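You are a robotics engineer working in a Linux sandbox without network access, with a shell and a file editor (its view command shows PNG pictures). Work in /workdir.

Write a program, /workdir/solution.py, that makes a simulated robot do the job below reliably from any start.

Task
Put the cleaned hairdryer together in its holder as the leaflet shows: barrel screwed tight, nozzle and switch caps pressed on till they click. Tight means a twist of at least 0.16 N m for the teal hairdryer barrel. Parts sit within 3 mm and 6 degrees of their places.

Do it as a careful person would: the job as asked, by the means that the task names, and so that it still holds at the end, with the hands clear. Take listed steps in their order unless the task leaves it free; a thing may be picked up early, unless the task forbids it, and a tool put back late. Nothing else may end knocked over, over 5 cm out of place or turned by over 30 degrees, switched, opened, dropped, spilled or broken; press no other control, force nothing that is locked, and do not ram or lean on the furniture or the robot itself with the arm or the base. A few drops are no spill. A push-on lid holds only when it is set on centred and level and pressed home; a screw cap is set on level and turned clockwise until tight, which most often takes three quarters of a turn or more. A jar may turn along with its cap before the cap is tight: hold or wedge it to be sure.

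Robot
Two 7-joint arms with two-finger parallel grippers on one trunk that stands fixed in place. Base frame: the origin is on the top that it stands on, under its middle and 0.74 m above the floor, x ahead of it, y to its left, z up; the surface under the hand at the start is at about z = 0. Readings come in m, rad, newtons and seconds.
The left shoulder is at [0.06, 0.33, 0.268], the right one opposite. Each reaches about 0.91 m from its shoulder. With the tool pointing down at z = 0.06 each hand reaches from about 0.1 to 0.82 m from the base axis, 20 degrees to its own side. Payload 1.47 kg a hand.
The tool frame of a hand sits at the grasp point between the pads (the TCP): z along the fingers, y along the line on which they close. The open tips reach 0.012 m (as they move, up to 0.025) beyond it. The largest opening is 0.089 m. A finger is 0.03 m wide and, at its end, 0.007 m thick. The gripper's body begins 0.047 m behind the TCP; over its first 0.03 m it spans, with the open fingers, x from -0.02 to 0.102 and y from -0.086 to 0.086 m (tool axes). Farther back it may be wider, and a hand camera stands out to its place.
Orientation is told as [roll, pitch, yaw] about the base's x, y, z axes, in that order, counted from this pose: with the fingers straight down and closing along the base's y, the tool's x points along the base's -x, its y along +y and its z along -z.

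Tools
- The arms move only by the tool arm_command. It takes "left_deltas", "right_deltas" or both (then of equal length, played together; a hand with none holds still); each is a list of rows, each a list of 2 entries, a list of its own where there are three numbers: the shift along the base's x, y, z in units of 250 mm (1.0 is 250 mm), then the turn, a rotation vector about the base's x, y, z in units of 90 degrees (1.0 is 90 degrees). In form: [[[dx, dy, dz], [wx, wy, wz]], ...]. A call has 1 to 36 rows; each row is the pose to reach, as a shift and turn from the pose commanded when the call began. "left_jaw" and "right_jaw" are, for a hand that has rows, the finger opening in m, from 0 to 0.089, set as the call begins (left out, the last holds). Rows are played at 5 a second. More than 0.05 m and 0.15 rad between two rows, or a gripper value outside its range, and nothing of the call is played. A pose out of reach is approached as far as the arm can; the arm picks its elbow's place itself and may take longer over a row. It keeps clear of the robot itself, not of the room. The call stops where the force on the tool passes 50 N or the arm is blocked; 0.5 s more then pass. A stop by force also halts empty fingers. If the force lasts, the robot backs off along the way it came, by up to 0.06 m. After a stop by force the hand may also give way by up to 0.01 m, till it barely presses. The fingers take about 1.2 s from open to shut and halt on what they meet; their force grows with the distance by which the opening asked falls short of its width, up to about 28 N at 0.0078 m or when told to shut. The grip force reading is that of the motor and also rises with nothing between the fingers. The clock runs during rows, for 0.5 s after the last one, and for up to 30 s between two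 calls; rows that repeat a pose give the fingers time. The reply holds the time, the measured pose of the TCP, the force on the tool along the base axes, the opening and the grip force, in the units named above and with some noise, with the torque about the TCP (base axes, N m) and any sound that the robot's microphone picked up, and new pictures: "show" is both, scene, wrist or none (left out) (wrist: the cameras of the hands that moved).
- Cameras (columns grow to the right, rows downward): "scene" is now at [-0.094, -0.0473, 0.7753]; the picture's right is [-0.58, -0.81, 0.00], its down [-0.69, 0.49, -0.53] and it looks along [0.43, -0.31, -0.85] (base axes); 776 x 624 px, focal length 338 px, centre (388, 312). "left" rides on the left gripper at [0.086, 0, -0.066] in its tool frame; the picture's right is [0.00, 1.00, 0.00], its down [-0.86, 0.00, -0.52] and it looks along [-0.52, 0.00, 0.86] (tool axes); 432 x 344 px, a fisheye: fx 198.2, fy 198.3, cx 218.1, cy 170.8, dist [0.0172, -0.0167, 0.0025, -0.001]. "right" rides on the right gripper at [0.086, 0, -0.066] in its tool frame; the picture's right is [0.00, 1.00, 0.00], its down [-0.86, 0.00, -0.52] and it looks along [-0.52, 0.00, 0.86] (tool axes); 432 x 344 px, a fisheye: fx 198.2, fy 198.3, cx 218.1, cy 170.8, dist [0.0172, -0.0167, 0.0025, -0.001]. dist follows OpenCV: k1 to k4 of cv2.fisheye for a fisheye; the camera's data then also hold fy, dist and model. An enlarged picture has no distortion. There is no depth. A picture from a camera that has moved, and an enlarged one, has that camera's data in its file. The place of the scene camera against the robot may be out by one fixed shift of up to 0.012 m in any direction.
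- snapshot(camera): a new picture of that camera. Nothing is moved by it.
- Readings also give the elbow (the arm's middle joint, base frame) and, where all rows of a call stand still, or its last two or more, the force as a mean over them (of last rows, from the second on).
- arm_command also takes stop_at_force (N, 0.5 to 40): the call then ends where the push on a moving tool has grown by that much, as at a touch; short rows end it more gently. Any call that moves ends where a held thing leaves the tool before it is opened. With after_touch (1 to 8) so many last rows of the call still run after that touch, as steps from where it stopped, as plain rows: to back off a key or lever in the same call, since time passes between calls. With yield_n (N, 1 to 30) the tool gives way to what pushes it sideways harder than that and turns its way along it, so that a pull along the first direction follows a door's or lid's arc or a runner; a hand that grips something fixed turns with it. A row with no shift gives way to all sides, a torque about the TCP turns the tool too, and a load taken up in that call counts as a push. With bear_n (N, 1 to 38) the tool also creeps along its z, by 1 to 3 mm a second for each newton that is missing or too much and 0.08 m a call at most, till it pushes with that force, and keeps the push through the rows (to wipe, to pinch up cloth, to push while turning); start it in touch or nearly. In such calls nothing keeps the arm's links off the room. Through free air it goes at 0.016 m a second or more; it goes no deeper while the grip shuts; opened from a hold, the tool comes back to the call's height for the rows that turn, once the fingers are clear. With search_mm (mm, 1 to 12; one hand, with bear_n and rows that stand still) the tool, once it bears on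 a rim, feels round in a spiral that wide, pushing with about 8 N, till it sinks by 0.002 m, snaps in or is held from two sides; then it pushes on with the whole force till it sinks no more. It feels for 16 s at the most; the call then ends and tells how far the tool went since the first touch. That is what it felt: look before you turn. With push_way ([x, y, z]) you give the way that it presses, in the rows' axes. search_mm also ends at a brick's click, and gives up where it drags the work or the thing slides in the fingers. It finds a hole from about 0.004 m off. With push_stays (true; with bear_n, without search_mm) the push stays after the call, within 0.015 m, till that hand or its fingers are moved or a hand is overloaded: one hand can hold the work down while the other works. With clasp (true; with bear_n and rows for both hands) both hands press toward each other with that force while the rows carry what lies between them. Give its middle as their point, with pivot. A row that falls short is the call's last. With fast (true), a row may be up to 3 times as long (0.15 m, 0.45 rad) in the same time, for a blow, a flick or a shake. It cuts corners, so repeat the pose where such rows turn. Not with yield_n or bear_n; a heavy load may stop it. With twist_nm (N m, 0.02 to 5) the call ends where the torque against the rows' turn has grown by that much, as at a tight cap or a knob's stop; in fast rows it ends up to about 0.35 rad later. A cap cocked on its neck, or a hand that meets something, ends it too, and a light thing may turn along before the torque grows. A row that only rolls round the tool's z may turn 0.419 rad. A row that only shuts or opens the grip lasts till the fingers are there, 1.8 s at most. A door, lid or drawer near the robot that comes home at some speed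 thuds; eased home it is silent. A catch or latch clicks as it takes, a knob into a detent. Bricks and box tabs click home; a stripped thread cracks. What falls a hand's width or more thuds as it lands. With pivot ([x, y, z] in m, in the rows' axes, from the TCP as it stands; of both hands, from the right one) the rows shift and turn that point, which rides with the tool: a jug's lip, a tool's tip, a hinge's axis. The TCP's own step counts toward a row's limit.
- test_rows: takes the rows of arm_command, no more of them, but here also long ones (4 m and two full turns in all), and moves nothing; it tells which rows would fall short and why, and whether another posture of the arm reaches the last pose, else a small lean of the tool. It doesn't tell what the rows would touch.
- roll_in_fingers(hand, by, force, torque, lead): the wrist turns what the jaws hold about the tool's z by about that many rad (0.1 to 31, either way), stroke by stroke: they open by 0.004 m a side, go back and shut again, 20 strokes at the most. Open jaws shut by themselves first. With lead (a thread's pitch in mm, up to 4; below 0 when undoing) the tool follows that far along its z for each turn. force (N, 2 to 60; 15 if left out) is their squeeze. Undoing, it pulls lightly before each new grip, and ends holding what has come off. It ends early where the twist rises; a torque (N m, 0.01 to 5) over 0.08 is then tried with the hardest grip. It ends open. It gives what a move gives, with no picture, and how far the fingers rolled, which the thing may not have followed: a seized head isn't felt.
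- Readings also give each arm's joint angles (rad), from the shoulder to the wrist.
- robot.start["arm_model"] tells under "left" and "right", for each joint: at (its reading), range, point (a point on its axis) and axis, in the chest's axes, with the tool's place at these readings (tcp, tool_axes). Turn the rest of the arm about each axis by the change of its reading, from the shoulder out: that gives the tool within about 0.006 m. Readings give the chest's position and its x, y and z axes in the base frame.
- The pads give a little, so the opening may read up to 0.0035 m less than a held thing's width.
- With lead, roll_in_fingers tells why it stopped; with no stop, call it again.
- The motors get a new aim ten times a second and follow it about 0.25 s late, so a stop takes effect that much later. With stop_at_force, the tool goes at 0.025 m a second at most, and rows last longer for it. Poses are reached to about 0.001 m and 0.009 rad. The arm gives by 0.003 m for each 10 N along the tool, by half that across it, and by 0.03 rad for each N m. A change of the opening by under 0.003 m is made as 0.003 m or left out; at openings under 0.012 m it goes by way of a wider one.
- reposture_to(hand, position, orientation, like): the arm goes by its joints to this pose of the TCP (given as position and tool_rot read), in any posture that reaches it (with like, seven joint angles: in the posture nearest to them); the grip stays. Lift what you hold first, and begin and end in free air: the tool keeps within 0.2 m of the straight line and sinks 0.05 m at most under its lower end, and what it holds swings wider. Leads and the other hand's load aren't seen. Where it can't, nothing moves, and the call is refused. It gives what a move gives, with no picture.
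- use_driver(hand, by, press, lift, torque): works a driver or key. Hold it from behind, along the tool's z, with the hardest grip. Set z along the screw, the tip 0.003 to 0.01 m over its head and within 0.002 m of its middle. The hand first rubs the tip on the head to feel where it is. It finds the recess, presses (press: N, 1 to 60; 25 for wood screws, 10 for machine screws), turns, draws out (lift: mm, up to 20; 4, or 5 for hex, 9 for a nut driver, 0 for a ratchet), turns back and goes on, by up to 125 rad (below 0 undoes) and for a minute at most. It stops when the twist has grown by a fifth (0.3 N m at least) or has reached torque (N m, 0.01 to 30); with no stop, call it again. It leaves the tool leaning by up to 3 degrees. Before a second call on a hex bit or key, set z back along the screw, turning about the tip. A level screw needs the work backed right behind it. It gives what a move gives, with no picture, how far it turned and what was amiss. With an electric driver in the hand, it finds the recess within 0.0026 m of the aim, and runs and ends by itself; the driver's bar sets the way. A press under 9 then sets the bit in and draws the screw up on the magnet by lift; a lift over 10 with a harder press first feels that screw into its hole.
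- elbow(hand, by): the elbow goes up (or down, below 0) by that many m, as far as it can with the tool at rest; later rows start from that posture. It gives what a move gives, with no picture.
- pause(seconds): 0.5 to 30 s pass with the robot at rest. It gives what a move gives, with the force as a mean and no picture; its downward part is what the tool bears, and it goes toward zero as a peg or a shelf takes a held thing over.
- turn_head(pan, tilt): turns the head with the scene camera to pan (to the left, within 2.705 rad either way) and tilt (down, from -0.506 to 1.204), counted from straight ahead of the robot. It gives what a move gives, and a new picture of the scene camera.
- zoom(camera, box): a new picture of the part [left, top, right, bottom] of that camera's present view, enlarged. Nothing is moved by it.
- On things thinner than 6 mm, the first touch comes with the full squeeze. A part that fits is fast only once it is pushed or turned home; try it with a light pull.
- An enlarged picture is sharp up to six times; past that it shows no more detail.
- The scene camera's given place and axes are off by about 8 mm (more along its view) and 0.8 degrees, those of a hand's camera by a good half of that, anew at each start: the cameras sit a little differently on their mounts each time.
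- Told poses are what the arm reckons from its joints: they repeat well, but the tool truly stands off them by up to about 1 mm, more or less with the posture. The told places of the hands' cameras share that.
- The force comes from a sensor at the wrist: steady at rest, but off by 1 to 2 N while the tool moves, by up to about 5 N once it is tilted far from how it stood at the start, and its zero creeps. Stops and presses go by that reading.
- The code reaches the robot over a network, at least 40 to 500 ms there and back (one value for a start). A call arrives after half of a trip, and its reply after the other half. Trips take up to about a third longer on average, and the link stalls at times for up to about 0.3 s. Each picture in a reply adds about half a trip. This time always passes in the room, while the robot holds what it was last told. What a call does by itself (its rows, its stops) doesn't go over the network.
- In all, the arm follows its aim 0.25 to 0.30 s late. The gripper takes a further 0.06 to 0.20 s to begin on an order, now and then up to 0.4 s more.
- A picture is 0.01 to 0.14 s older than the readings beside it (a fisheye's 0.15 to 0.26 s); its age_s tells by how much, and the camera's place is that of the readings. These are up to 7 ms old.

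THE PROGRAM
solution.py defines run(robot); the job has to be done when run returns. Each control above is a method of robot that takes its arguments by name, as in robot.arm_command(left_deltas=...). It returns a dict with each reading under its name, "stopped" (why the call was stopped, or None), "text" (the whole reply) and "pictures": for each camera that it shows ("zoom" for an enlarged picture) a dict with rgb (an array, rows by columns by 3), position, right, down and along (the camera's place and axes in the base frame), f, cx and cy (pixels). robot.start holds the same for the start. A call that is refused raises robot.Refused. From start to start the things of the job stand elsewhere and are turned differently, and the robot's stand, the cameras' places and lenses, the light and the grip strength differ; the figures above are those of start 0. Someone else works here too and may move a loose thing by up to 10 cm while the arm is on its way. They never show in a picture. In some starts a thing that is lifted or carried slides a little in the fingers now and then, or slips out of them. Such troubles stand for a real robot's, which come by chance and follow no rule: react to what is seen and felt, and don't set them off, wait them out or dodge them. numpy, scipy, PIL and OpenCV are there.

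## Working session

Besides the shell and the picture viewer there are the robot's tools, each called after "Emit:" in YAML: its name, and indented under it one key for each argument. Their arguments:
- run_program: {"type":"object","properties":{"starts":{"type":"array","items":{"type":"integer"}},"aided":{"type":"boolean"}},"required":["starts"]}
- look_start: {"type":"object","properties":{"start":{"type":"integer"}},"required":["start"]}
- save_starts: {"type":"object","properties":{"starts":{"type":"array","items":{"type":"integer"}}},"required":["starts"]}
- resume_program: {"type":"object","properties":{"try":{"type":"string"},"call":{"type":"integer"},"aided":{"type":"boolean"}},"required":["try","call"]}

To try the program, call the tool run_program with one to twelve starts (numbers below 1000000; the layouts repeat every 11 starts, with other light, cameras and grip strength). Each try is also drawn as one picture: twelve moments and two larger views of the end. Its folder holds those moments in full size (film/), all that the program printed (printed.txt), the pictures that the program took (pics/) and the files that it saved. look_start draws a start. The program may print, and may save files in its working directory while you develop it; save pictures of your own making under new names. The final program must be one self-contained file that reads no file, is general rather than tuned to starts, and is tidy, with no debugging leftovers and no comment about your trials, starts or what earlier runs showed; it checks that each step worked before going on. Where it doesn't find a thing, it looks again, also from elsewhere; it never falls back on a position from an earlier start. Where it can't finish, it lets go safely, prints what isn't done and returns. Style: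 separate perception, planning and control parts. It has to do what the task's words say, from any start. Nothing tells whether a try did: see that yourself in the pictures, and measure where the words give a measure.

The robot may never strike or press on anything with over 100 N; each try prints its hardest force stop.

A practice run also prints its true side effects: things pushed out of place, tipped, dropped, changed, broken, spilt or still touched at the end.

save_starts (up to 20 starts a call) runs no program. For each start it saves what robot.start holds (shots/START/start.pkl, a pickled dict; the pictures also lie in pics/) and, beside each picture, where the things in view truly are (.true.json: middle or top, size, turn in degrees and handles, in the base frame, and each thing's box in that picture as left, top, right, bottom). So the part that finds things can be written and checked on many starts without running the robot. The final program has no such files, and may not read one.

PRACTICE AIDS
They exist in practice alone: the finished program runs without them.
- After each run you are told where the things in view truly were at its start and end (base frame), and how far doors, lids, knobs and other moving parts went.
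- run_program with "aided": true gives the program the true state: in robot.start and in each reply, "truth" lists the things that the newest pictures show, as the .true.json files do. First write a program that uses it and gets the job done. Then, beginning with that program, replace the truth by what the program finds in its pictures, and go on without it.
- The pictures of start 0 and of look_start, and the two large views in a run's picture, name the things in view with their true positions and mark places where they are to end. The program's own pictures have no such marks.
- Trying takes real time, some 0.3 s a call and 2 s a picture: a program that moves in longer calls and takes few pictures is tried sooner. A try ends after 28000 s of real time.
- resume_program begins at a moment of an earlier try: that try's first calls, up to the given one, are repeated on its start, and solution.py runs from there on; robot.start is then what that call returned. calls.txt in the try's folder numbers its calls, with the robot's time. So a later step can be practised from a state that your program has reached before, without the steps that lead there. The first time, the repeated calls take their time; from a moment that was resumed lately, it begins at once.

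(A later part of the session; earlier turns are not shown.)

```bash
cd /workdir && ls -la . src dev && wc -l src/* && cat src/a_base.py src/b_shapes.py
```

```text
.:
total 128
drwxr-xr-x 10 agent agent  4096 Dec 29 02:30 .
drwxr-xr-x 22 root  root   4096 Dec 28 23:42 ..
drwxr-xr-x  2 agent agent  4096 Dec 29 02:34 __pycache__
drwxr-xr-x  2 agent agent  4096 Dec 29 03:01 dev
drwxr-xr-x  2 agent agent  4096 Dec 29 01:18 pics
drwxr-xr-x 31 agent agent  4096 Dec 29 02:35 runs
drwxr-xr-x 13 agent agent  4096 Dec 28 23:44 shots
-rw-r--r--  1 agent agent 78945 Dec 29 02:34 solution.py
drwxr-xr-x  2 agent agent  4096 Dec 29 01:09 src
drwxr-xr-x  2 agent agent  4096 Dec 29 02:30 src_022
drwxr-xr-x  3 agent agent  4096 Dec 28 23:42 start0

dev:
total 248
drwxr-xr-x  2 agent agent 4096 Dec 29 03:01 .
drwxr-xr-x 10 agent agent 4096 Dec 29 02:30 ..
-rw-r--r--  1 agent agent 1800 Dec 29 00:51 M1.pkl
-rw-r--r--  1 agent agent  572 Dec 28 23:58 Q1.pkl
-rw-r--r--  1 agent agent 1127 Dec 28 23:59 Q2.pkl
-rw-r--r--  1 agent agent 3551 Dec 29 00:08 base.py
-rwxr-xr-x  1 agent agent  192 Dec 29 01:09 build.sh
-rw-r--r--  1 agent agent 1884 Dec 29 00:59 cal_016.pkl
-rw-r--r--  1 agent agent 1884 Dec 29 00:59 cal_017_start26.pkl
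-rw-r--r--  1 agent agent 1884 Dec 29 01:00 cal_017_start27.pkl
-rw-r--r--  1 agent agent 1884 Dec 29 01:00 cal_017_start34.pkl
-rw-r--r--  1 agent agent 1599 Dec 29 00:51 dims.py
-rw-r--r--  1 agent agent 1144 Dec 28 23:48 e1.py
-rw-r--r--  1 agent agent 1385 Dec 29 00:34 e10.py
-rw-r--r--  1 agent agent  423 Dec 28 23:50 e2.py
-rw-r--r--  1 agent agent 1272 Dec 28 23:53 e3.py
-rw-r--r--  1 agent agent 1716 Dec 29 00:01 e4.py
-rw-r--r--  1 agent agent 1064 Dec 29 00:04 e5.py
-rw-r--r--  1 agent agent 1726 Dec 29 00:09 e6.py
-rw-r--r--  1 agent agent  548 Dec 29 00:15 e7.py
-rw-r--r--  1 agent agent  821 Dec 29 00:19 e8.py
-rw-r--r--  1 agent agent  821 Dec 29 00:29 e9.py
-rw-r--r--  1 agent agent  487 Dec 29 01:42 ed.py
-rw-r--r--  1 agent agent 2077 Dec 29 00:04 kin.py
-rwxr-xr-x  1 agent agent  666 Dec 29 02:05 lg.sh
-rw-r--r--  1 agent agent 5628 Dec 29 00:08 lib.py
-rw-r--r--  1 agent agent  843 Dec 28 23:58 m1.py
-rw-r--r--  1 agent agent 1013 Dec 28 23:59 m2.py
-rw-r--r--  1 agent agent 1593 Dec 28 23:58 m3.py
-rw-r--r--  1 agent agent 1098 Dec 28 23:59 m4.py
-rw-r--r--  1 agent agent 1957 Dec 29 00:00 m5.py
-rw-r--r--  1 agent agent 1127 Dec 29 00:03 m6.py
-rw-r--r--  1 agent agent 2008 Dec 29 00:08 m7.py
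-rw-r--r--  1 agent agent  778 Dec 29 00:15 m8.py
-rw-r--r--  1 agent agent 4689 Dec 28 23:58 meas.py
-rw-r--r--  1 agent agent 2153 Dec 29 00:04 mech.py
-rw-r--r--  1 agent agent 1970 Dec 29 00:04 model1.py
-rw-r--r--  1 agent agent 3021 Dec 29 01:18 off.py
-rwxr-xr-x  1 agent agent  136 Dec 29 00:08 pr.sh
-rw-r--r--  1 agent agent  730 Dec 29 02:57 q.py
-rw-r--r--  1 agent agent 3400 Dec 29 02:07 rec.py
-rw-r--r--  1 agent agent  692 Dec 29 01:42 recs.py
-rw-r--r--  1 agent agent  639 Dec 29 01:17 replay.py
-rw-r--r--  1 agent agent  543 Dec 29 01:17 rv.py
-rw-r--r--  1 agent agent 2349 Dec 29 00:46 s1.py
-rw-r--r--  1 agent agent 2115 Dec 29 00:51 t1.py
-rw-r--r--  1 agent agent  364 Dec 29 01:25 t10.py
-rw-r--r--  1 agent agent 1381 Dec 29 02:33 t11.py
-rw-r--r--  1 agent agent  483 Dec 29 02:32 t12.py
-rw-r--r--  1 agent agent 2656 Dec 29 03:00 t13.py
-rw-r--r--  1 agent agent  607 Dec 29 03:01 t14.py
-rw-r--r--  1 agent agent 2181 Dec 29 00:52 t2.py
-rw-r--r--  1 agent agent 1991 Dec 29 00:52 t3.py
-rw-r--r--  1 agent agent 1392 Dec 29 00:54 t4.py
-rw-r--r--  1 agent agent 1225 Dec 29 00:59 t5.py
-rw-r--r--  1 agent agent  865 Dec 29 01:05 t6.py
-rw-r--r--  1 agent agent  648 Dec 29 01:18 t7.py
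-rw-r--r--  1 agent agent  601 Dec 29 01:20 t8.py
-rw-r--r--  1 agent agent  947 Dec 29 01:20 t9.py
-rw-r--r--  1 agent agent  959 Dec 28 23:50 view.py

src:
total 104
drwxr-xr-x  2 agent agent  4096 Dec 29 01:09 .
drwxr-xr-x 10 agent agent  4096 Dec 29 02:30 ..
-rw-r--r--  1 agent agent  3215 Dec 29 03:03 a_base.py
-rw-r--r--  1 agent agent 12389 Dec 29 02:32 b_shapes.py
-rw-r--r--  1 agent agent 21591 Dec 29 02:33 c_vision.py
-rw-r--r--  1 agent agent  4729 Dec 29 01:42 d_scene.py
-rw-r--r--  1 agent agent 17560 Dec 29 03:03 e_plan.py
-rw-r--r--  1 agent agent  5254 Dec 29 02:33 f_arm.py
-rw-r--r--  1 agent agent 16153 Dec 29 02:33 g_job.py
  111 src/a_base.py
  267 src/b_shapes.py
  403 src/c_vision.py
   89 src/d_scene.py
  321 src/e_plan.py
  120 src/f_arm.py
  349 src/g_job.py
 1660 total
"""Puts the hairdryer together in its holder, in the order that its leaflet shows.

The parts are found, and their poses measured, by laying edge models of them over the pictures of the right
hand's camera. The right arm does all the work; the left one is swung out of the way.
Lengths are in mm and angles in rad. A pose is a 4 x 4 matrix, in the base frame unless its name says otherwise.
"""
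from dataclasses import dataclass, field
from functools import cached_property, lru_cache, partial
from itertools import islice, product

import cv2
import numpy as np
from scipy.ndimage import maximum_filter, uniform_filter
from scipy.spatial.transform import Rotation

# ======================================================================================================================
# Geometry
# ======================================================================================================================

DEG = np.pi / 180
UP = np.array([0.0, 0.0, 1.0])


def shift(x, y, z):
    pose = np.eye(4)
    pose[:3, 3] = x, y, z
    return pose


def turn(x, y, z):
    """The pose that turns by the rotation vector (x, y, z)."""
    pose = np.eye(4)
    pose[:3, :3] = cv2.Rodrigues(np.array([x, y, z], float))[0]
    return pose


def inverse(pose):
    return np.linalg.inv(pose)


def apply(pose, points):
    return np.asarray(points) @ pose[:3, :3].T + pose[:3, 3]


def place_of(pose):
    return pose[:3, 3]


def moved(pose, by):
    return shift(*by) @ pose


def at_height(pose, z):
    return moved(pose, UP * (z - pose[2, 3]))


def turn_between(start, end):
    """The rotation vector, about the base's axes, that takes one orientation to the other."""
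    return Rotation.from_matrix(end[:3, :3] @ start[:3, :3].T).as_rotvec()


def wrapped(angle):
    return (angle + np.pi) % (2 * np.pi) - np.pi


def bearing(vector):
    return float(np.arctan2(vector[1], vector[0]))


def toward(angle):
    return np.array([np.cos(angle), np.sin(angle), 0.0])


def tilt_of(pose):
    return float(np.arccos(np.clip(pose[2, 2], -1, 1)))


def apart(a, b):
    """The distance between two places, seen from above."""
    return float(np.hypot(a[0] - b[0], a[1] - b[1]))


def tool_pose(place, heading, lean=0.0):
    """Fingers down, the camera's side facing `heading` and lowered by `lean`; the fingers close level."""
    return shift(*place) @ turn(0, 0, heading) @ turn(0, lean, 0) @ turn(np.pi, 0, 0)


def heading_of(tool):
    return bearing(tool[:3, 1]) + np.pi / 2


def lean_of(tool):
    return float(np.arctan2(-tool[2, 0], -tool[2, 2]))


def straight(start, end, step=45.0, swing=0.14):
    """Poses on the straight way from `start` (left out) to `end`."""
    way, rotation = place_of(end) - place_of(start), turn_between(start, end)
    count = max(1, int(np.ceil(max(np.linalg.norm(way) / step, np.linalg.norm(rotation) / swing))))
    poses = []
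    for share in np.arange(1, count + 1) / count:
        pose = turn(*rotation * share) @ start
        pose[:3, 3] = place_of(start) + way * share
        poses.append(pose)
    return poses


def through(corners, step=45.0, swing=0.14):
    return [pose for a, b in zip(corners, corners[1:]) for pose in straight(a, b, step, swing)]


# ======================================================================================================================
# Models of the things
# ======================================================================================================================

SAMPLING = 3.5  # between the samples on a model's edges


def unit(vectors):
    return vectors / np.maximum(np.linalg.norm(vectors, axis=-1, keepdims=True), 1e-9)


def edge_samples(starts, ends, left, right, sharp):
    """Rows of (point, direction, normal of either face, is it sharp) along straight edges."""
    starts, ends, left, right = (np.reshape(a, (-1, 3)) for a in np.broadcast_arrays(starts, ends, left, right))
    count = max(1, round(np.linalg.norm(ends - starts, axis=1).mean() / SAMPLING))
    rest = np.c_[unit(ends - starts), left, right, np.full(len(starts), float(sharp))]
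    return np.vstack([np.c_[starts + (ends - starts) * (i + 0.5) / count, rest] for i in range(count)])


def drawn(corners, normal=UP):
    """Edge samples of a line that is drawn on a flat face."""
    return np.vstack([edge_samples(np.array(a, float), np.array(b, float), normal, normal, True)
                      for a, b in zip(corners, corners[1:])])


def rectangle(x, y, z, length, width):
    return drawn([(x + a * length / 2, y + b * width / 2, z) for a, b in ((1, 1), (-1, 1), (-1, -1), (1, -1), (1, 1))])


def circle(radius, z, count=12, x=0.0, y=0.0):
    return np.array([toward(a) * radius + (x, y, z) for a in np.linspace(0, 2 * np.pi, count, endpoint=False)])


class Turned:
    """A solid round about z. Its profile of (radius, z, is it a sharp edge) runs up the outside and then inward.

    `squash` lists (z, ratio) where the section is narrower in y; a `power` above 2 squares the section off.
    """

    def __init__(self, profile, at=None, squash=((0, 1),), power=2):
        self.profile, self.squash, self.power = np.array(profile, float), np.array(squash, float).T, power
        self.at = np.eye(4) if at is None else at
        self.outside = self.profile[:np.argmax(self.profile[:, 1]) + 1]

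    def contains(self, points, slack):
        x, y, z = np.moveaxis(apply(inverse(self.at), points), -1, 0)
        radii, heights = self.outside[:, 0], self.outside[:, 1]
        reach = (np.abs(x) ** self.power + np.abs(y / np.interp(z, *self.squash)) ** self.power) ** (1 / self.power)
        bore, floor, _ = self.profile[-1]
        hollow = (reach < bore - slack) & (z > floor + slack) & (floor < heights[-1])
        within = (reach < np.interp(z, heights, radii) + slack) & (z > heights[0] - slack) & (z < heights[-1] + slack)
        return within & ~hollow

    def edges(self):
        count = 4 * max(6, round(self.profile[:, 0].max() * np.pi / 2 / SAMPLING))
        angle = np.linspace(0, 2 * np.pi, count, endpoint=False)

        def rings(angles):
            x, y = np.cos(angles), np.sin(angles)
            scale = (np.abs(x) ** self.power + np.abs(y) ** self.power) ** (-1 / self.power)
            rows = [(0, self.profile[0, 1], 0), *self.profile, (0, self.profile[-1, 1], 0)]
            return apply(self.at, [np.c_[r * scale * x, r * scale * y * np.interp(z, *self.squash), z + 0 * x]
                                   for r, z, _ in rows])

        ring = rings(angle)
        around = rings(angle + 1e-3) - rings(angle - 1e-3)
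        normal = unit(np.cross(around[1:] + around[:-1], ring[1:] - ring[:-1]))
        before, after = unit(normal + np.roll(normal, 1, 1)), unit(normal + np.roll(normal, -1, 1))
        rims = [np.c_[ring[i], unit(around[i]), normal[i - 1], normal[i], np.full(count, sharp)]
                for i, sharp in enumerate(self.profile[:, 2], 1)]
        walls = [edge_samples(ring[i], ring[i + 1], before[i], after[i], False) for i in range(1, len(ring) - 2)]
        return np.vstack(rims + walls)


class Prism:
    """A convex outline of (x, z) corners, listed counter-clockwise and drawn out from -y to y."""

    def __init__(self, corners, y, at=None):
        self.corners, self.y, self.at = np.insert(np.array(corners, float), 1, 0, axis=1), y, np.eye(4) if at is None else at
        self.normals = unit(np.cross((0, 1, 0), np.roll(self.corners, -1, 0) - self.corners))

    def contains(self, points, slack):
        local = apply(inverse(self.at), points)
        beyond = local @ self.normals.T - (self.corners * self.normals).sum(1)
        return np.all(beyond < slack, axis=-1) & (np.abs(local[..., 1]) < self.y + slack)

    def edges(self):
        corners, normals, side = apply(self.at, self.corners), self.normals @ self.at[:3, :3].T, self.at[:3, 1]
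        rows = []
        for i, corner in enumerate(corners):
            rows.append(edge_samples(corner - side * self.y, corner + side * self.y, normals[i - 1], normals[i], True))
            rows += [edge_samples(corners[i - 1] + out * self.y, corner + out * self.y, normals[i - 1], out, True)
                     for out in (side, -side)]
        return np.vstack(rows)


def block(x0, x1, y, z0, z1, at=None):
    return Prism([(x0, z0), (x1, z0), (x1, z1), (x0, z1)], y, at)


@dataclass(eq=False)
class Shape:
    """What a thing is made of and looks like, in its own frame: z up from the middle of its foot."""
    name: str
    solids: list
    lines: list = field(default_factory=list)  # edges that are not those of its solids
    colours: dict = field(default_factory=dict)  # colour: points on the surface that have it
    extras: list = field(default_factory=list)  # solids whose edges are too faint to measure by
    period: float = 0.0  # the turn about z after which it looks the same; 0 for a round thing

    @cached_property
    def edges(self):
        return np.vstack([solid.edges() for solid in self.solids] + self.lines)

    @cached_property
    def face_offsets(self):
        return (self.edges[:, 6:12].reshape(-1, 2, 3) * self.edges[:, None, :3]).sum(2)

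    @cached_property
    def points(self):
        """Points all over its surface."""
        points = np.vstack([solid.edges()[:, :3] for solid in self.solids + self.extras])
        return points[np.unique(np.round(points / 3), axis=0, return_index=True)[1]]

    @cached_property
    def middle(self):
        return (self.points.min(0) + self.points.max(0)) / 2

    @cached_property
    def radius(self):
        return float(np.linalg.norm(self.points - self.middle, axis=1).max())

    @cached_property
    def height(self):
        return float(max(solid.edges()[:, 2].max() for solid in self.solids))

    def contains(self, points, slack=0.0):
        inside = np.zeros(len(points), bool)
        near = np.linalg.norm(points - self.middle, axis=1) < self.radius + abs(slack) + SAMPLING
        if near.any():
            inside[near] = np.any([solid.contains(points[near], slack) for solid in self.solids + self.extras], axis=0)
        return inside


@dataclass(eq=False)
class Body:
    """A shape at a pose."""
    shape: Shape
    pose: np.ndarray

    @property
    def place(self):
        return place_of(self.pose)

    @property
    def middle(self):
        return apply(self.pose, self.shape.middle)

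    @property
    def points(self):
        return apply(self.pose, self.shape.points)

    def contains(self, points, slack=0.0):
        return self.shape.contains(apply(inverse(self.pose), points), slack)


def wall(radius, low, high, count=12):
    return np.vstack([circle(radius, z, count) for z in np.linspace(low, high, 3)])


def patch(x, y, z, length, width):
    return np.array([(x + a * length / 2, y + b * width / 2, z) for a in (-1, 0, 1) for b in (-1, 1)])


def post(inner, outer, width, at):
    """A post of the holder, with its lead-in."""
    return Prism([(inner, PLATE_Z), (outer, PLATE_Z), (outer, 35.3), (inner + 3.1, 35.3), (inner, 30.2)], width / 2, at)


STEM_X = {"red": 62.3, "blue": 98.3}  # the switches on the housing's handle
PATCH_Z = 30.0
PLATE_Z = 12.0
ALONG_X = turn(0, np.pi / 2, 0)

HOLDER = Shape(
    "holder",
    [block(-59.6, 159.6, 49.8, 0, 11)] + [post(34.1, 46, 13.6, turn(0, 0, a * DEG)) for a in (60, -60, 135, -135)]
    + [post(17, 28, 15.2, shift(128.2, 0, 0) @ turn(0, 0, a * DEG)) for a in (90, -90)],
    lines=[drawn([*ring, ring[0]]) for x in (-48.4, 148.4) for y in (-38.5, 38.5) for ring in [circle(3.8, 13, 8, x, y)]],
    colours={"grey": np.vstack([patch(x, 0, PLATE_Z, 50, w) for x in (-20, 50, 120) for w in (20, 70)])},
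    period=2 * np.pi)

HOUSING = Shape(
    "housing",
    [Turned([(33, 0, 0), (33, 43.5, 1), (29.1, 43.5, 0), (29.1, 53.5, 1), (27.1, 53.5, 1), (27.1, 3.5, 0)]),
     Turned([(14, 28, 0), (14, 139, 0), (10.3, 142, 0)], shift(0, 0, 14) @ ALONG_X, squash=((0, 1.12),), power=5.5)],
    lines=[rectangle(x, 0, PATCH_Z, 26.2, 18.4) for x in STEM_X.values()],
    extras=[Turned([(9, 142, 0), (8, 156, 0)], shift(0, 0, 14) @ ALONG_X)]
    + [Turned([(3, PATCH_Z, 0), (3, 38, 0)], shift(x, 0, 0)) for x in STEM_X.values()],
    colours={"teal": np.vstack([wall(33, 10, 38, 8), patch(126, 0, 28, 16, 18)]),
             **{colour: patch(x, 0, PATCH_Z, 20, 13) for colour, x in STEM_X.items()}},
    period=2 * np.pi)

FILTER = Shape(
    "filter",
    [Turned([(25.5, 0, 0), (25.5, 4.4, 1), (22.55, 4.4, 1), (6.5, 4.4, 1), (6.5, 19.4, 0), (5.5, 20.9, 0)])],
    colours={"pale": np.vstack([circle(24, 4.4), circle(2, 21, 4)]), "grey": circle(16, 4.4)})

MOTOR = Shape(
    "motor", [Turned([(25.5, 0, 0), (25.5, 28.4, 1), (22.45, 28.4, 1), (13.7, 28.4, 0), (13.7, 41.7, 1), (13.7, 45.6, 1),
                      (13.7, 60.4, 0), (11.55, 64.7, 1)])],
    colours={"black": np.vstack([wall(25.4, 6, 22), circle(24, 28)]), "steel": circle(6, 65)})

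COIL = Shape(
    "coil",
    [Turned([(18.2, 0, 0), (18.2, 16.5, 1), (15, 16.5, 0)]), Turned([(17.7, 23, 0), (17.7, 56, 0)])]
    + [Prism([(-18.2, 17), (18.2, 17), (18.2, 62), (15.5, 68), (-15.5, 68), (-18.2, 62)], 0.6, turn(0, 0, a * DEG))
       for a in (0, 60, 120)],
    colours={"copper": wall(17.7, 28, 52)}, period=60 * DEG)

SLEEVE = Shape(
    "sleeve", [Turned([(21.1, 0, 0), (21.1, 91, 1), (19.4, 91, 1), (19.4, 85, 0)])],
    colours={"beige": wall(21.1, 20, 75)})

BARREL = Shape(
    "barrel",
    [Turned([(32, 0, 1), (32.2, 2, 0), (32.4, 6.5, 1), (32.7, 12, 0), (31.7, 19, 0), (29.9, 26, 0), (27.9, 32, 0),
             (26.3, 40, 0), (26.1, 50, 0), (25.4, 70, 0), (25.1, 89.5, 1), (22.2, 89.5, 0), (22.2, 104.7, 1),
             (19.5, 104.7, 1), (19.5, 98, 0)])],
    colours={"teal": np.vstack([circle(r, z) for r, z in ((31.7, 19), (26.3, 40), (25.4, 70), (22.2, 98))])})

GRILLE = Shape(
    "grille", [Turned([(17.5, 0, 0), (18.3, 6.2, 0), (22.1, 6.2, 0), (22.1, 15.4, 1), (15.95, 15.4, 1), (15.95, 12, 0)])],
    colours={"steel": np.vstack([circle(19, 15.5), circle(1, 15.5, 3)])})

NOZZLE = Shape(
    "nozzle", [Turned([(26, 0, 0), (26, 25.7, 0), (29, 62, 1), (27, 62.01, 1), (27, 60, 0)],
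                      squash=((25.7, 1), (62, 0.224), (62.01, 0.17)))],
    colours={"black": np.vstack([wall(26, 5, 24), circle(1, 45) * (27.6, 15.5, 1)])}, period=np.pi)

CAPS = {colour: Shape(colour + " cap", [Turned([(8, 0, 0), (8, 12.2, 0), (6.7, 13.8, 0)])],
                      colours={colour: np.vstack([circle(4, 14, 6), circle(8, 7, 8)])}) for colour in STEM_X}

PARTS = [HOUSING, FILTER, MOTOR, COIL, SLEEVE, BARREL, GRILLE, NOZZLE, *CAPS.values()]

FULLY_OPEN = 89.0


def fingertips(opening):
    """How far the fingertips reach beyond the tool's origin: they swing on links as the gripper shuts."""
    return 12 + 55 * (np.sqrt(1 - (0.644 - (FULLY_OPEN - opening) / 110) ** 2) - 0.765)


@lru_cache(maxsize=256)
def gripper(opening):
    """The gripper, its camera and the wrist in the tool's frame, for an opening in whole mm."""
    tip, half = fingertips(opening), opening / 2
    widest = min(half + 45, 86)
    knuckle = [(half, -70), (widest, -70), (widest, -45), (half + 17, tip - 42), (half, tip - 42)]
    fingers = [solid for at in (turn(0, 0, np.pi / 2), turn(0, 0, -np.pi / 2)) for solid in (
        block(half, half + 7, 15, tip - 42, tip, at), block(half, half + 13, 8, tip - 42, tip - 9, at),
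        Prism(knuckle, 14, at))]
    return Shape("gripper", fingers + [
        block(-23, 23, 52, -80, -47), block(-38, 38, 52, -165, -78), block(-58, -33, 25, -128, -85),
        block(70, 103, 22, -105, -72), Turned([(50, -290, 0), (50, -200, 0), (40, -195, 0), (40, -160, 0)])])
```

```bash
cd /workdir && cat src/e_plan.py
```

```text
# ======================================================================================================================
# Planning
# ======================================================================================================================

BASES = {"right": np.array([60.0, -330.0, 0.0]), "left": np.array([60.0, 330.0, 0.0])}
BASE = BASES["right"]
TRAVEL_Z = 270.0  # at this height the empty hand passes over the whole hairdryer
CLEARANCE = 22.0  # by which a part is carried over the things on its way
AZIMUTHS = (-100 * DEG, 68 * DEG)  # between these the right arm swings clear of the robot's mast
WRIST = 247.0  # from the tool's origin back to the wrist
MOST_TWIST = 2.55  # of the wrist, from where the camera faces away from the arm's base
MOST_LEAN = 62 * DEG
LEANS = np.array([0, 15, 25, 35, 45, 55, -15, -25, -35, -45, -55]) * DEG
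HEADINGS = np.arange(24) * 15 * DEG


@dataclass(frozen=True)
class Grip:
    """A way to hold a part: `point`, in its frame, lies between the pads, `depth` behind the fingertips."""
    point: tuple
    width: float
    opening: float
    depth: float = 0.0
    flat: bool = False  # it has to close on the flat faces across the part's y
    tumbled: bool = False  # it is for a part that does not stand upright


GRIPS = {
    HOUSING: [Grip((55, 0, 6), 32, 48, flat=True), Grip((0, 0, 27), 66, 82)],
    FILTER: [Grip((0, 0, 10.5), 13, 19)],
    MOTOR: [Grip((0, 0, 49), 27.4, 38)],
    COIL: [Grip((0, 0, 36), 36, 50)],
    SLEEVE: [Grip((0, 0, 56.5), 42, 56)],
    BARREL: [Grip((0, 0, 62.5), 51.5, 66), Grip((0, 0, 65), 52.5, 72, depth=16, tumbled=True)],
    GRILLE: [Grip((0, 0, 7.6), 43.5, 56)],
    NOZZLE: [Grip((0, 0, 8.5), 52, 66)],
    **{cap: [Grip((0, 0, 6), 16, 27)] for cap in CAPS.values()}}


@dataclass(frozen=True)
class Step:
    """A step of the leaflet. Heights are those of the part's foot over the table."""
    part: Shape
    onto: Shape  # what it is centred on
    seat: float
    entry: float  # the top of what it has to pass on its way down
    touch: float = 0.0  # how far over its seat it stops when it is only set on
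    fastening: str = ""
    leans: tuple = (0, 15, 25, -15, -25)  # in degrees, at which the tool may put it in
    along: float = 0.0  # from the cup along the handle


STEPS = [
    Step(HOUSING, HOLDER, seat=12, entry=36),
    Step(FILTER, HOUSING, seat=15.5, entry=66),
    Step(MOTOR, HOUSING, seat=20.5, entry=66),
    Step(COIL, MOTOR, seat=72, entry=86),
    Step(SLEEVE, COIL, seat=49.5, entry=140),
    Step(BARREL, HOUSING, seat=56, entry=141, touch=7, fastening="screw", leans=(0,)),
    Step(GRILLE, BARREL, seat=154.5, entry=161),
    Step(NOZZLE, BARREL, seat=145.7, entry=170, touch=10, fastening="snap", leans=(0,)),
    *(Step(CAPS[colour], HOUSING, seat=43, entry=51, touch=1.5, fastening="snap", leans=(25, 35), along=x)
      for colour, x in STEM_X.items())]


def seat_of(step, scene):
    """The pose in which the leaflet shows the part, as the things under it truly stand."""
    frame = scene.fixed[HOLDER if step.part is HOUSING else HOUSING].pose
    x, y, _ = apply(scene.fixed[step.onto].pose, (step.along, 0, 0))
    return shift(x, y, step.seat) @ turn(0, 0, bearing(frame[:3, 0]))


def station(azimuth, twist=0.0, radius=300.0, height=TRAVEL_Z, lean=0.0, base=BASE):
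    """A pose on the ring round an arm's base along which its tool travels."""
    return tool_pose(base + toward(azimuth) * radius + UP * height, azimuth + twist, lean)


def ring_place(tool, base=BASE):
    """The azimuth, twist and radius of the station from which a pose is reached."""
    wrist = apply(tool, (0, 0, -WRIST))
    azimuth = np.clip(bearing(wrist - base), *AZIMUTHS)
    return np.array([azimuth, wrapped(heading_of(tool) - azimuth), np.clip(apart(place_of(tool), base), 260, 330)])


def swing(first, last, **where):
    """The stations from one place on the ring to another."""
    count = int(max(abs(last[0] - first[0]) / 0.35, abs(last[1] - first[1]))) + 2
    return [station(*place, **where) for place in np.linspace(first, last, count)]


def way_down(tool, near):
    """The corners of the way from the ring by `near` to `tool`. Far out it stays low, under furniture's edges."""
    outward = toward(bearing(place_of(near) - BASE))
    radius = apart(place_of(near), BASE)
    height = max(TRAVEL_Z - max(radius - 420, 0), near[2, 3])
    above = moved(at_height(near, height), outward * max(240 - radius, 0))
    return [station(*ring_place(above)), above, near, tool]


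def backed(tool, by=70.0):
    return tool @ shift(0, 0, -by)


def natural_joints(azimuth, twist):
    """About the joint angles of the arm at a station, with its elbow straight up."""
    return np.array([azimuth, -0.5, 0, 2.3, 0, 1.3, -twist])


class Kinematics:
    """The right arm in its natural posture, with the elbow straight over the line from shoulder to wrist."""

    def __init__(self, start):
        model, chest = start["arm_model"]["right"], np.array(start["chest position"])
        self.at = np.array(model["at"])
        self.points, self.axes = (model["point"] + chest) * 1000, unit(np.array(model["axis"]))
        self.tool = shift(*(model["tcp"] + chest) * 1000)
        self.tool[:3, :3] = Rotation.from_matrix(np.transpose(model["tool_axes"])).as_matrix()

    def forward(self, joints):
        """For rows of joint angles, the tool's poses, and how each joint shifts and turns the tool."""
        poses, points, axes = np.tile(np.eye(4), (len(joints), 1, 1)), [], []
        for point, axis, angles in zip(self.points, self.axes, (joints - self.at).T):
            points.append(poses[:, :3] @ np.append(point, 1))
            axes.append(poses[:, :3, :3] @ axis)
            turns = np.tile(np.eye(4), (len(joints), 1, 1))
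            turns[:, :3, :3] = Rotation.from_rotvec(np.outer(angles, axis)).as_matrix()
            poses = poses @ shift(*point) @ turns @ shift(*-point)
        tools = poses @ self.tool
        return tools, np.moveaxis(np.dstack([np.cross(axes, tools[:, :3, 3] - points) / WRIST, axes]), 0, 2)

    def joints(self, tools):
        """The joint angles for each of the tool's poses; nan for one that is out of reach."""
        tools, joints = np.array(tools), np.array([natural_joints(*ring_place(tool)[:2]) for tool in tools])
        for _ in range(25):
            reached, effects = self.forward(joints)
            effects[:, :, 2] = 0
            turns = Rotation.from_matrix(tools[:, :3, :3] @ reached[:, :3, :3].swapaxes(1, 2)).as_rotvec()
            miss = np.c_[(tools - reached)[:, :3, 3] / WRIST, turns]
            damped = effects @ effects.swapaxes(1, 2) + 1e-3 * np.eye(6)
            step = (effects.swapaxes(1, 2) @ np.linalg.solve(damped, miss[..., None]))[..., 0]
            joints += step / np.maximum(np.abs(step).max(1, keepdims=True) / 0.3, 1)
        return np.where(np.abs(miss).max(1, keepdims=True) < 0.005, joints, np.nan)

    def strains(self, tools):
        """How awkward each pose is; infinite where a joint is at its end or the wrist so straight that it may flip."""
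        _, shoulder, _, elbow, roll, wrist, twist = self.joints(tools).T
        possible = (np.abs(shoulder) < 1.7) & (elbow > 0.4) & (elbow < 3.1) & (wrist > 0.3) & (np.abs(twist) < MOST_TWIST)
        tight = np.maximum([elbow - 2.9, 0.5 - wrist, (1.6 - elbow) / 5], 0) / 0.1
        return np.where(possible, (tight ** 2).sum(0) + (twist / 2.2) ** 2 + (roll / 1.5) ** 2, np.inf)

    def follows(self, corners):
        """Whether the arm can go through the corners without leaving its posture."""
        poses = through(corners)
        return np.isfinite(self.strains(poses)).all() and np.abs(np.diff(self.joints(poses), axis=0)).max() < 1


def thinned(points, size=4.0):
    return points[np.unique(np.round(points / size), axis=0, return_index=True)[1]]


class Obstacles:
    """The points that the gripper and its load keep clear of, each group with its margin."""

    COLUMNS = np.vstack([circle(radius, z, 40, x, y) for x, y, radius in ((0, 0, 55), (*BASE[:2], 65))
                         for z in range(0, 330, 10)])  # the robot's mast and the arm's base
    CELL, CELLS = 5.0, 400  # of the relief, whose middle is the origin

    def __init__(self, scene, but):
        fixed = [body.points for body in scene.fixed.values()]
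        loose = [body.points for body in scene.loose.values() if body.shape is not but]
        self.groups = [(thinned(np.vstack(points)), margin)
                       for points, margin in ((fixed, 1), (loose, 3), ([scene.boards, self.COLUMNS], 6)) if points]
        things, heights = np.vstack(fixed + loose), np.zeros((self.CELLS, self.CELLS))
        np.maximum.at(heights, self.cells(things), things[:, 2])
        self.relief = maximum_filter(heights, 7)

    def cells(self, points):
        return tuple(np.clip(points[:, :2] / self.CELL + self.CELLS / 2, 0, self.CELLS - 1).astype(int).T)

    def headroom(self, points):
        """How far the points are over the table and the things on it."""
        return (points[:, 2] - self.relief[self.cells(points)]).min()

    def miss(self, body, spare=0.0):
        return not any(body.contains(points, margin + spare).any() for points, margin in self.groups)

    def crowding(self, body):
        """0 for a body that has room to spare, rising to 3 for one that has none; infinite where it hits a thing."""
        return next((cost for spare, cost in ((24, 0), (12, 0.7), (5, 1.5), (0, 3)) if self.miss(body, spare)), np.inf)

    def allow(self, corners, load):
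        """Whether a body that is given in the tool's frame can go along the corners."""
        return all(self.miss(Body(load.shape, tool @ load.pose)) for tool in through(corners[::-1], step=12))


@dataclass
class Move:
    """How a part is fetched, how it then sits in the tool's frame, and how it is carried to its goal."""
    grip: Grip
    fetch: list
    load: Body
    carry: list = None  # it ends a little over the goal
    goal: np.ndarray = None  # the part's pose
    seats: bool = False  # the goal is its seat, not a place on the table from which it can be taken better


def grasps(body):
    """The grips that suit a body as it rests, each with a pose of the tool."""
    tumbled, lying = tilt_of(body.pose) > 0.5, abs(body.pose[2, 2]) < np.cos(0.5)
    for grip in GRIPS[body.shape]:
        tip = fingertips(grip.width)
        headings = bearing(body.pose[:3, 2 if lying else 0]) + (HEADINGS[::12] if lying or grip.flat else HEADINGS)
        for heading, lean in product(headings, LEANS if grip.tumbled == tumbled else []):
            tool = tool_pose(apply(body.pose, grip.point), heading, lean)
            tool = tool @ shift(-np.clip(14 * np.sin(lean), -6, 6), 0, grip.depth - tip)
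            lowest = apply(tool, [(-15, 0, tip), (15, 0, tip)])[:, 2].min()
            yield grip, moved(tool, UP * max(2.2 - lowest, 0))


class Planner:
    """Finds the next move of a step. `reaches` tells whether the arm stays clear of the robot on a way down."""

    def __init__(self, scene, step, kinematics, reaches):
        self.scene, self.step, self.kinematics, self.reaches = scene, step, kinematics, reaches
        self.obstacles = Obstacles(scene, but=step.part)

    def next_move(self, failed):
        """Puts the part in if it can be; else stands it up, or at least moves it, where there is more room."""
        body = self.scene.loose[self.step.part]
        options, moves = list(grasps(body)), []
        for (grip, tool), cost in zip(options, self.costs(options)):
            cost += 6 * abs(lean_of(tool) - self.step.leans[0] * DEG) + 2 * GRIPS[body.shape].index(grip)
            cost += 3 * sum(np.allclose(tool[:3, :3], other[:3, :3], atol=0.3) for other in failed)
            load = Body(body.shape, inverse(tool) @ body.pose)
            if np.isfinite(cost) and not gripper(round(grip.width + 2)).contains(load.points).any():
                moves.append((cost, Move(grip, way_down(tool, backed(tool)), load)))
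        moves = [move for _, move in sorted(moves, key=lambda pair: pair[0])]
        for goals in (self.seats, *(partial(self.rests, tilt=tilt) for tilt in RESTS[body.shape])):
            for move in moves:
                if self.completes(move, move.fetch[-1], goals(move)) and self.fetches(move):
                    return move
        return None

    def way_out(self, move, tool):
        """Gives a move whose part is in the hand a goal on the table; tells whether there is one."""
        return any(self.completes(move, tool, self.rests(move, tilt)) for tilt in RESTS[self.step.part])

    def costs(self, options):
        """How awkward and how crowded each pair of grip and tool pose is; infinite for one that can't be taken."""
        costs = self.kinematics.strains([tool for _, tool in options]) if options else []
        for index in np.flatnonzero(np.isfinite(costs)):
            hand = Body(gripper(options[index][0].opening), options[index][1])
            over_table = hand.points[hand.shape.points[:, 2] < -20, 2].min()
            costs[index] += self.obstacles.crowding(hand) + max(25 - over_table, 0) / 5 if over_table > 8 else np.inf
        return costs

    def fetches(self, move):
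        hand = Body(gripper(move.grip.opening), np.eye(4))
        return self.kinematics.follows(move.fetch) and self.obstacles.allow(move.fetch, hand) and self.reaches(move.fetch)

    def completes(self, move, start, goals):
        """Gives the move the best of the goals that its part can be carried to from `start`; tells if there is one."""
        hand = Body(gripper(move.grip.opening), np.eye(4))
        tools = [goal @ inverse(move.load.pose) for goal, _ in goals]
        costs = np.add(self.costs([(move.grip, tool) for tool in tools]), [cost for _, cost in goals])
        for index in np.argsort(costs)[:min(np.isfinite(costs).sum(), 8)]:
            goal, tool = goals[index][0], tools[index]
            near = moved(tool, UP * (self.step.entry - self.step.seat + 15 if move.seats else 25))
            for least in (0, 150):
                carry = self.carry(start, near, least, np.vstack([hand.points, move.load.points]))
                if (self.kinematics.follows([start, *carry, tool]) and self.obstacles.allow([start, *carry, tool], hand)
                        and self.obstacles.allow(carry, move.load) and self.reaches(way_down(tool, near))):
                    move.carry, move.goal = carry, goal
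                    return True
        return False

    def carry(self, start, end, least, points):
        """The way along the ring, as low as the things on the table let these points of the tool's frame go."""
        stations = swing(ring_place(start), ring_place(end))
        corners = [at_height(start, TRAVEL_Z), *stations, at_height(end, TRAVEL_Z)]
        poses = corners[:1] + through(corners, step=25)
        heights = TRAVEL_Z + CLEARANCE - np.array([self.obstacles.headroom(apply(pose, points)) for pose in poses])
        heights[[0, -1]] = np.maximum(heights[[0, -1]], (start[2, 3], end[2, 3]))
        gone = np.cumsum([apart(place_of(a), place_of(b)) for a, b in zip(poses[:1] + poses, poses)])
        heights = np.max(heights - 1.5 * np.maximum(np.abs(gone - gone[:, None]) - 15, 0), axis=1)
        return [at_height(pose, max(height, least)) for pose, height in zip(poses, heights)] + [end]

    def seats(self, move):
        """The poses in which the part may be put in, each with a cost. A screw wants the wrist wound back."""
        step, move.seats = self.step, True
        if move.grip.tumbled or round(lean_of(move.fetch[-1]) / DEG) not in step.leans:
            return []
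        turns = np.arange(0, 2 * np.pi - 0.01, step.part.period) if step.part.period > 3 else HEADINGS
        goals = [seat_of(step, self.scene) @ turn(0, 0, angle) for angle in turns]
        twists = [ring_place(goal @ inverse(move.load.pose))[1] for goal in goals]
        return [(goal, 4 * (MOST_TWIST - twist) * (step.fastening == "screw")) for goal, twist in zip(goals, twists)]

    def rests(self, move, tilt):
        """The poses at this tilt in which the part may be set on the table, each with a cost."""
        shape, goals, move.seats = self.step.part, [], False
        leans = {wrapped(lean_of(inverse(move.load.pose)) + side * tilt) for side in (1, -1)}
        for spot, heading, lean in product(self.free_spots, HEADINGS[::2], leans):
            if abs(lean) <= MOST_LEAN:
                body = Body(shape, tool_pose(spot, heading, lean) @ move.load.pose)
                body.pose = moved(body.pose, spot - (*body.middle[:2], body.points[:, 2].min()))
                radial = abs(body.pose[:3, 2] @ toward(bearing(spot - BASE)))
                goals.append((body.pose, 5 * radial + 2 * self.obstacles.crowding(body)))
        return goals

    @cached_property
    def free_spots(self):
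        """The bare places within easy reach that have the most room around them."""
        spots = [BASE + toward(azimuth * DEG) * radius for azimuth in range(-75, 56, 8) for radius in (260, 295, 330, 370)]
        points = np.vstack([points for points, _ in self.obstacles.groups])
        holder = self.scene.fixed[HOLDER].middle
        here = self.scene.loose[self.step.part].middle if self.step.part in self.scene.loose else holder
        room = [min(np.hypot(*(points - spot)[:, :2].T).min(), 110) - (apart(spot, here) + apart(spot, holder)) / 15
                for spot in spots]
        return [spots[i] for i in np.argsort(room)[::-1] if self.scene.bare(spots[i], 70)][:4]
```

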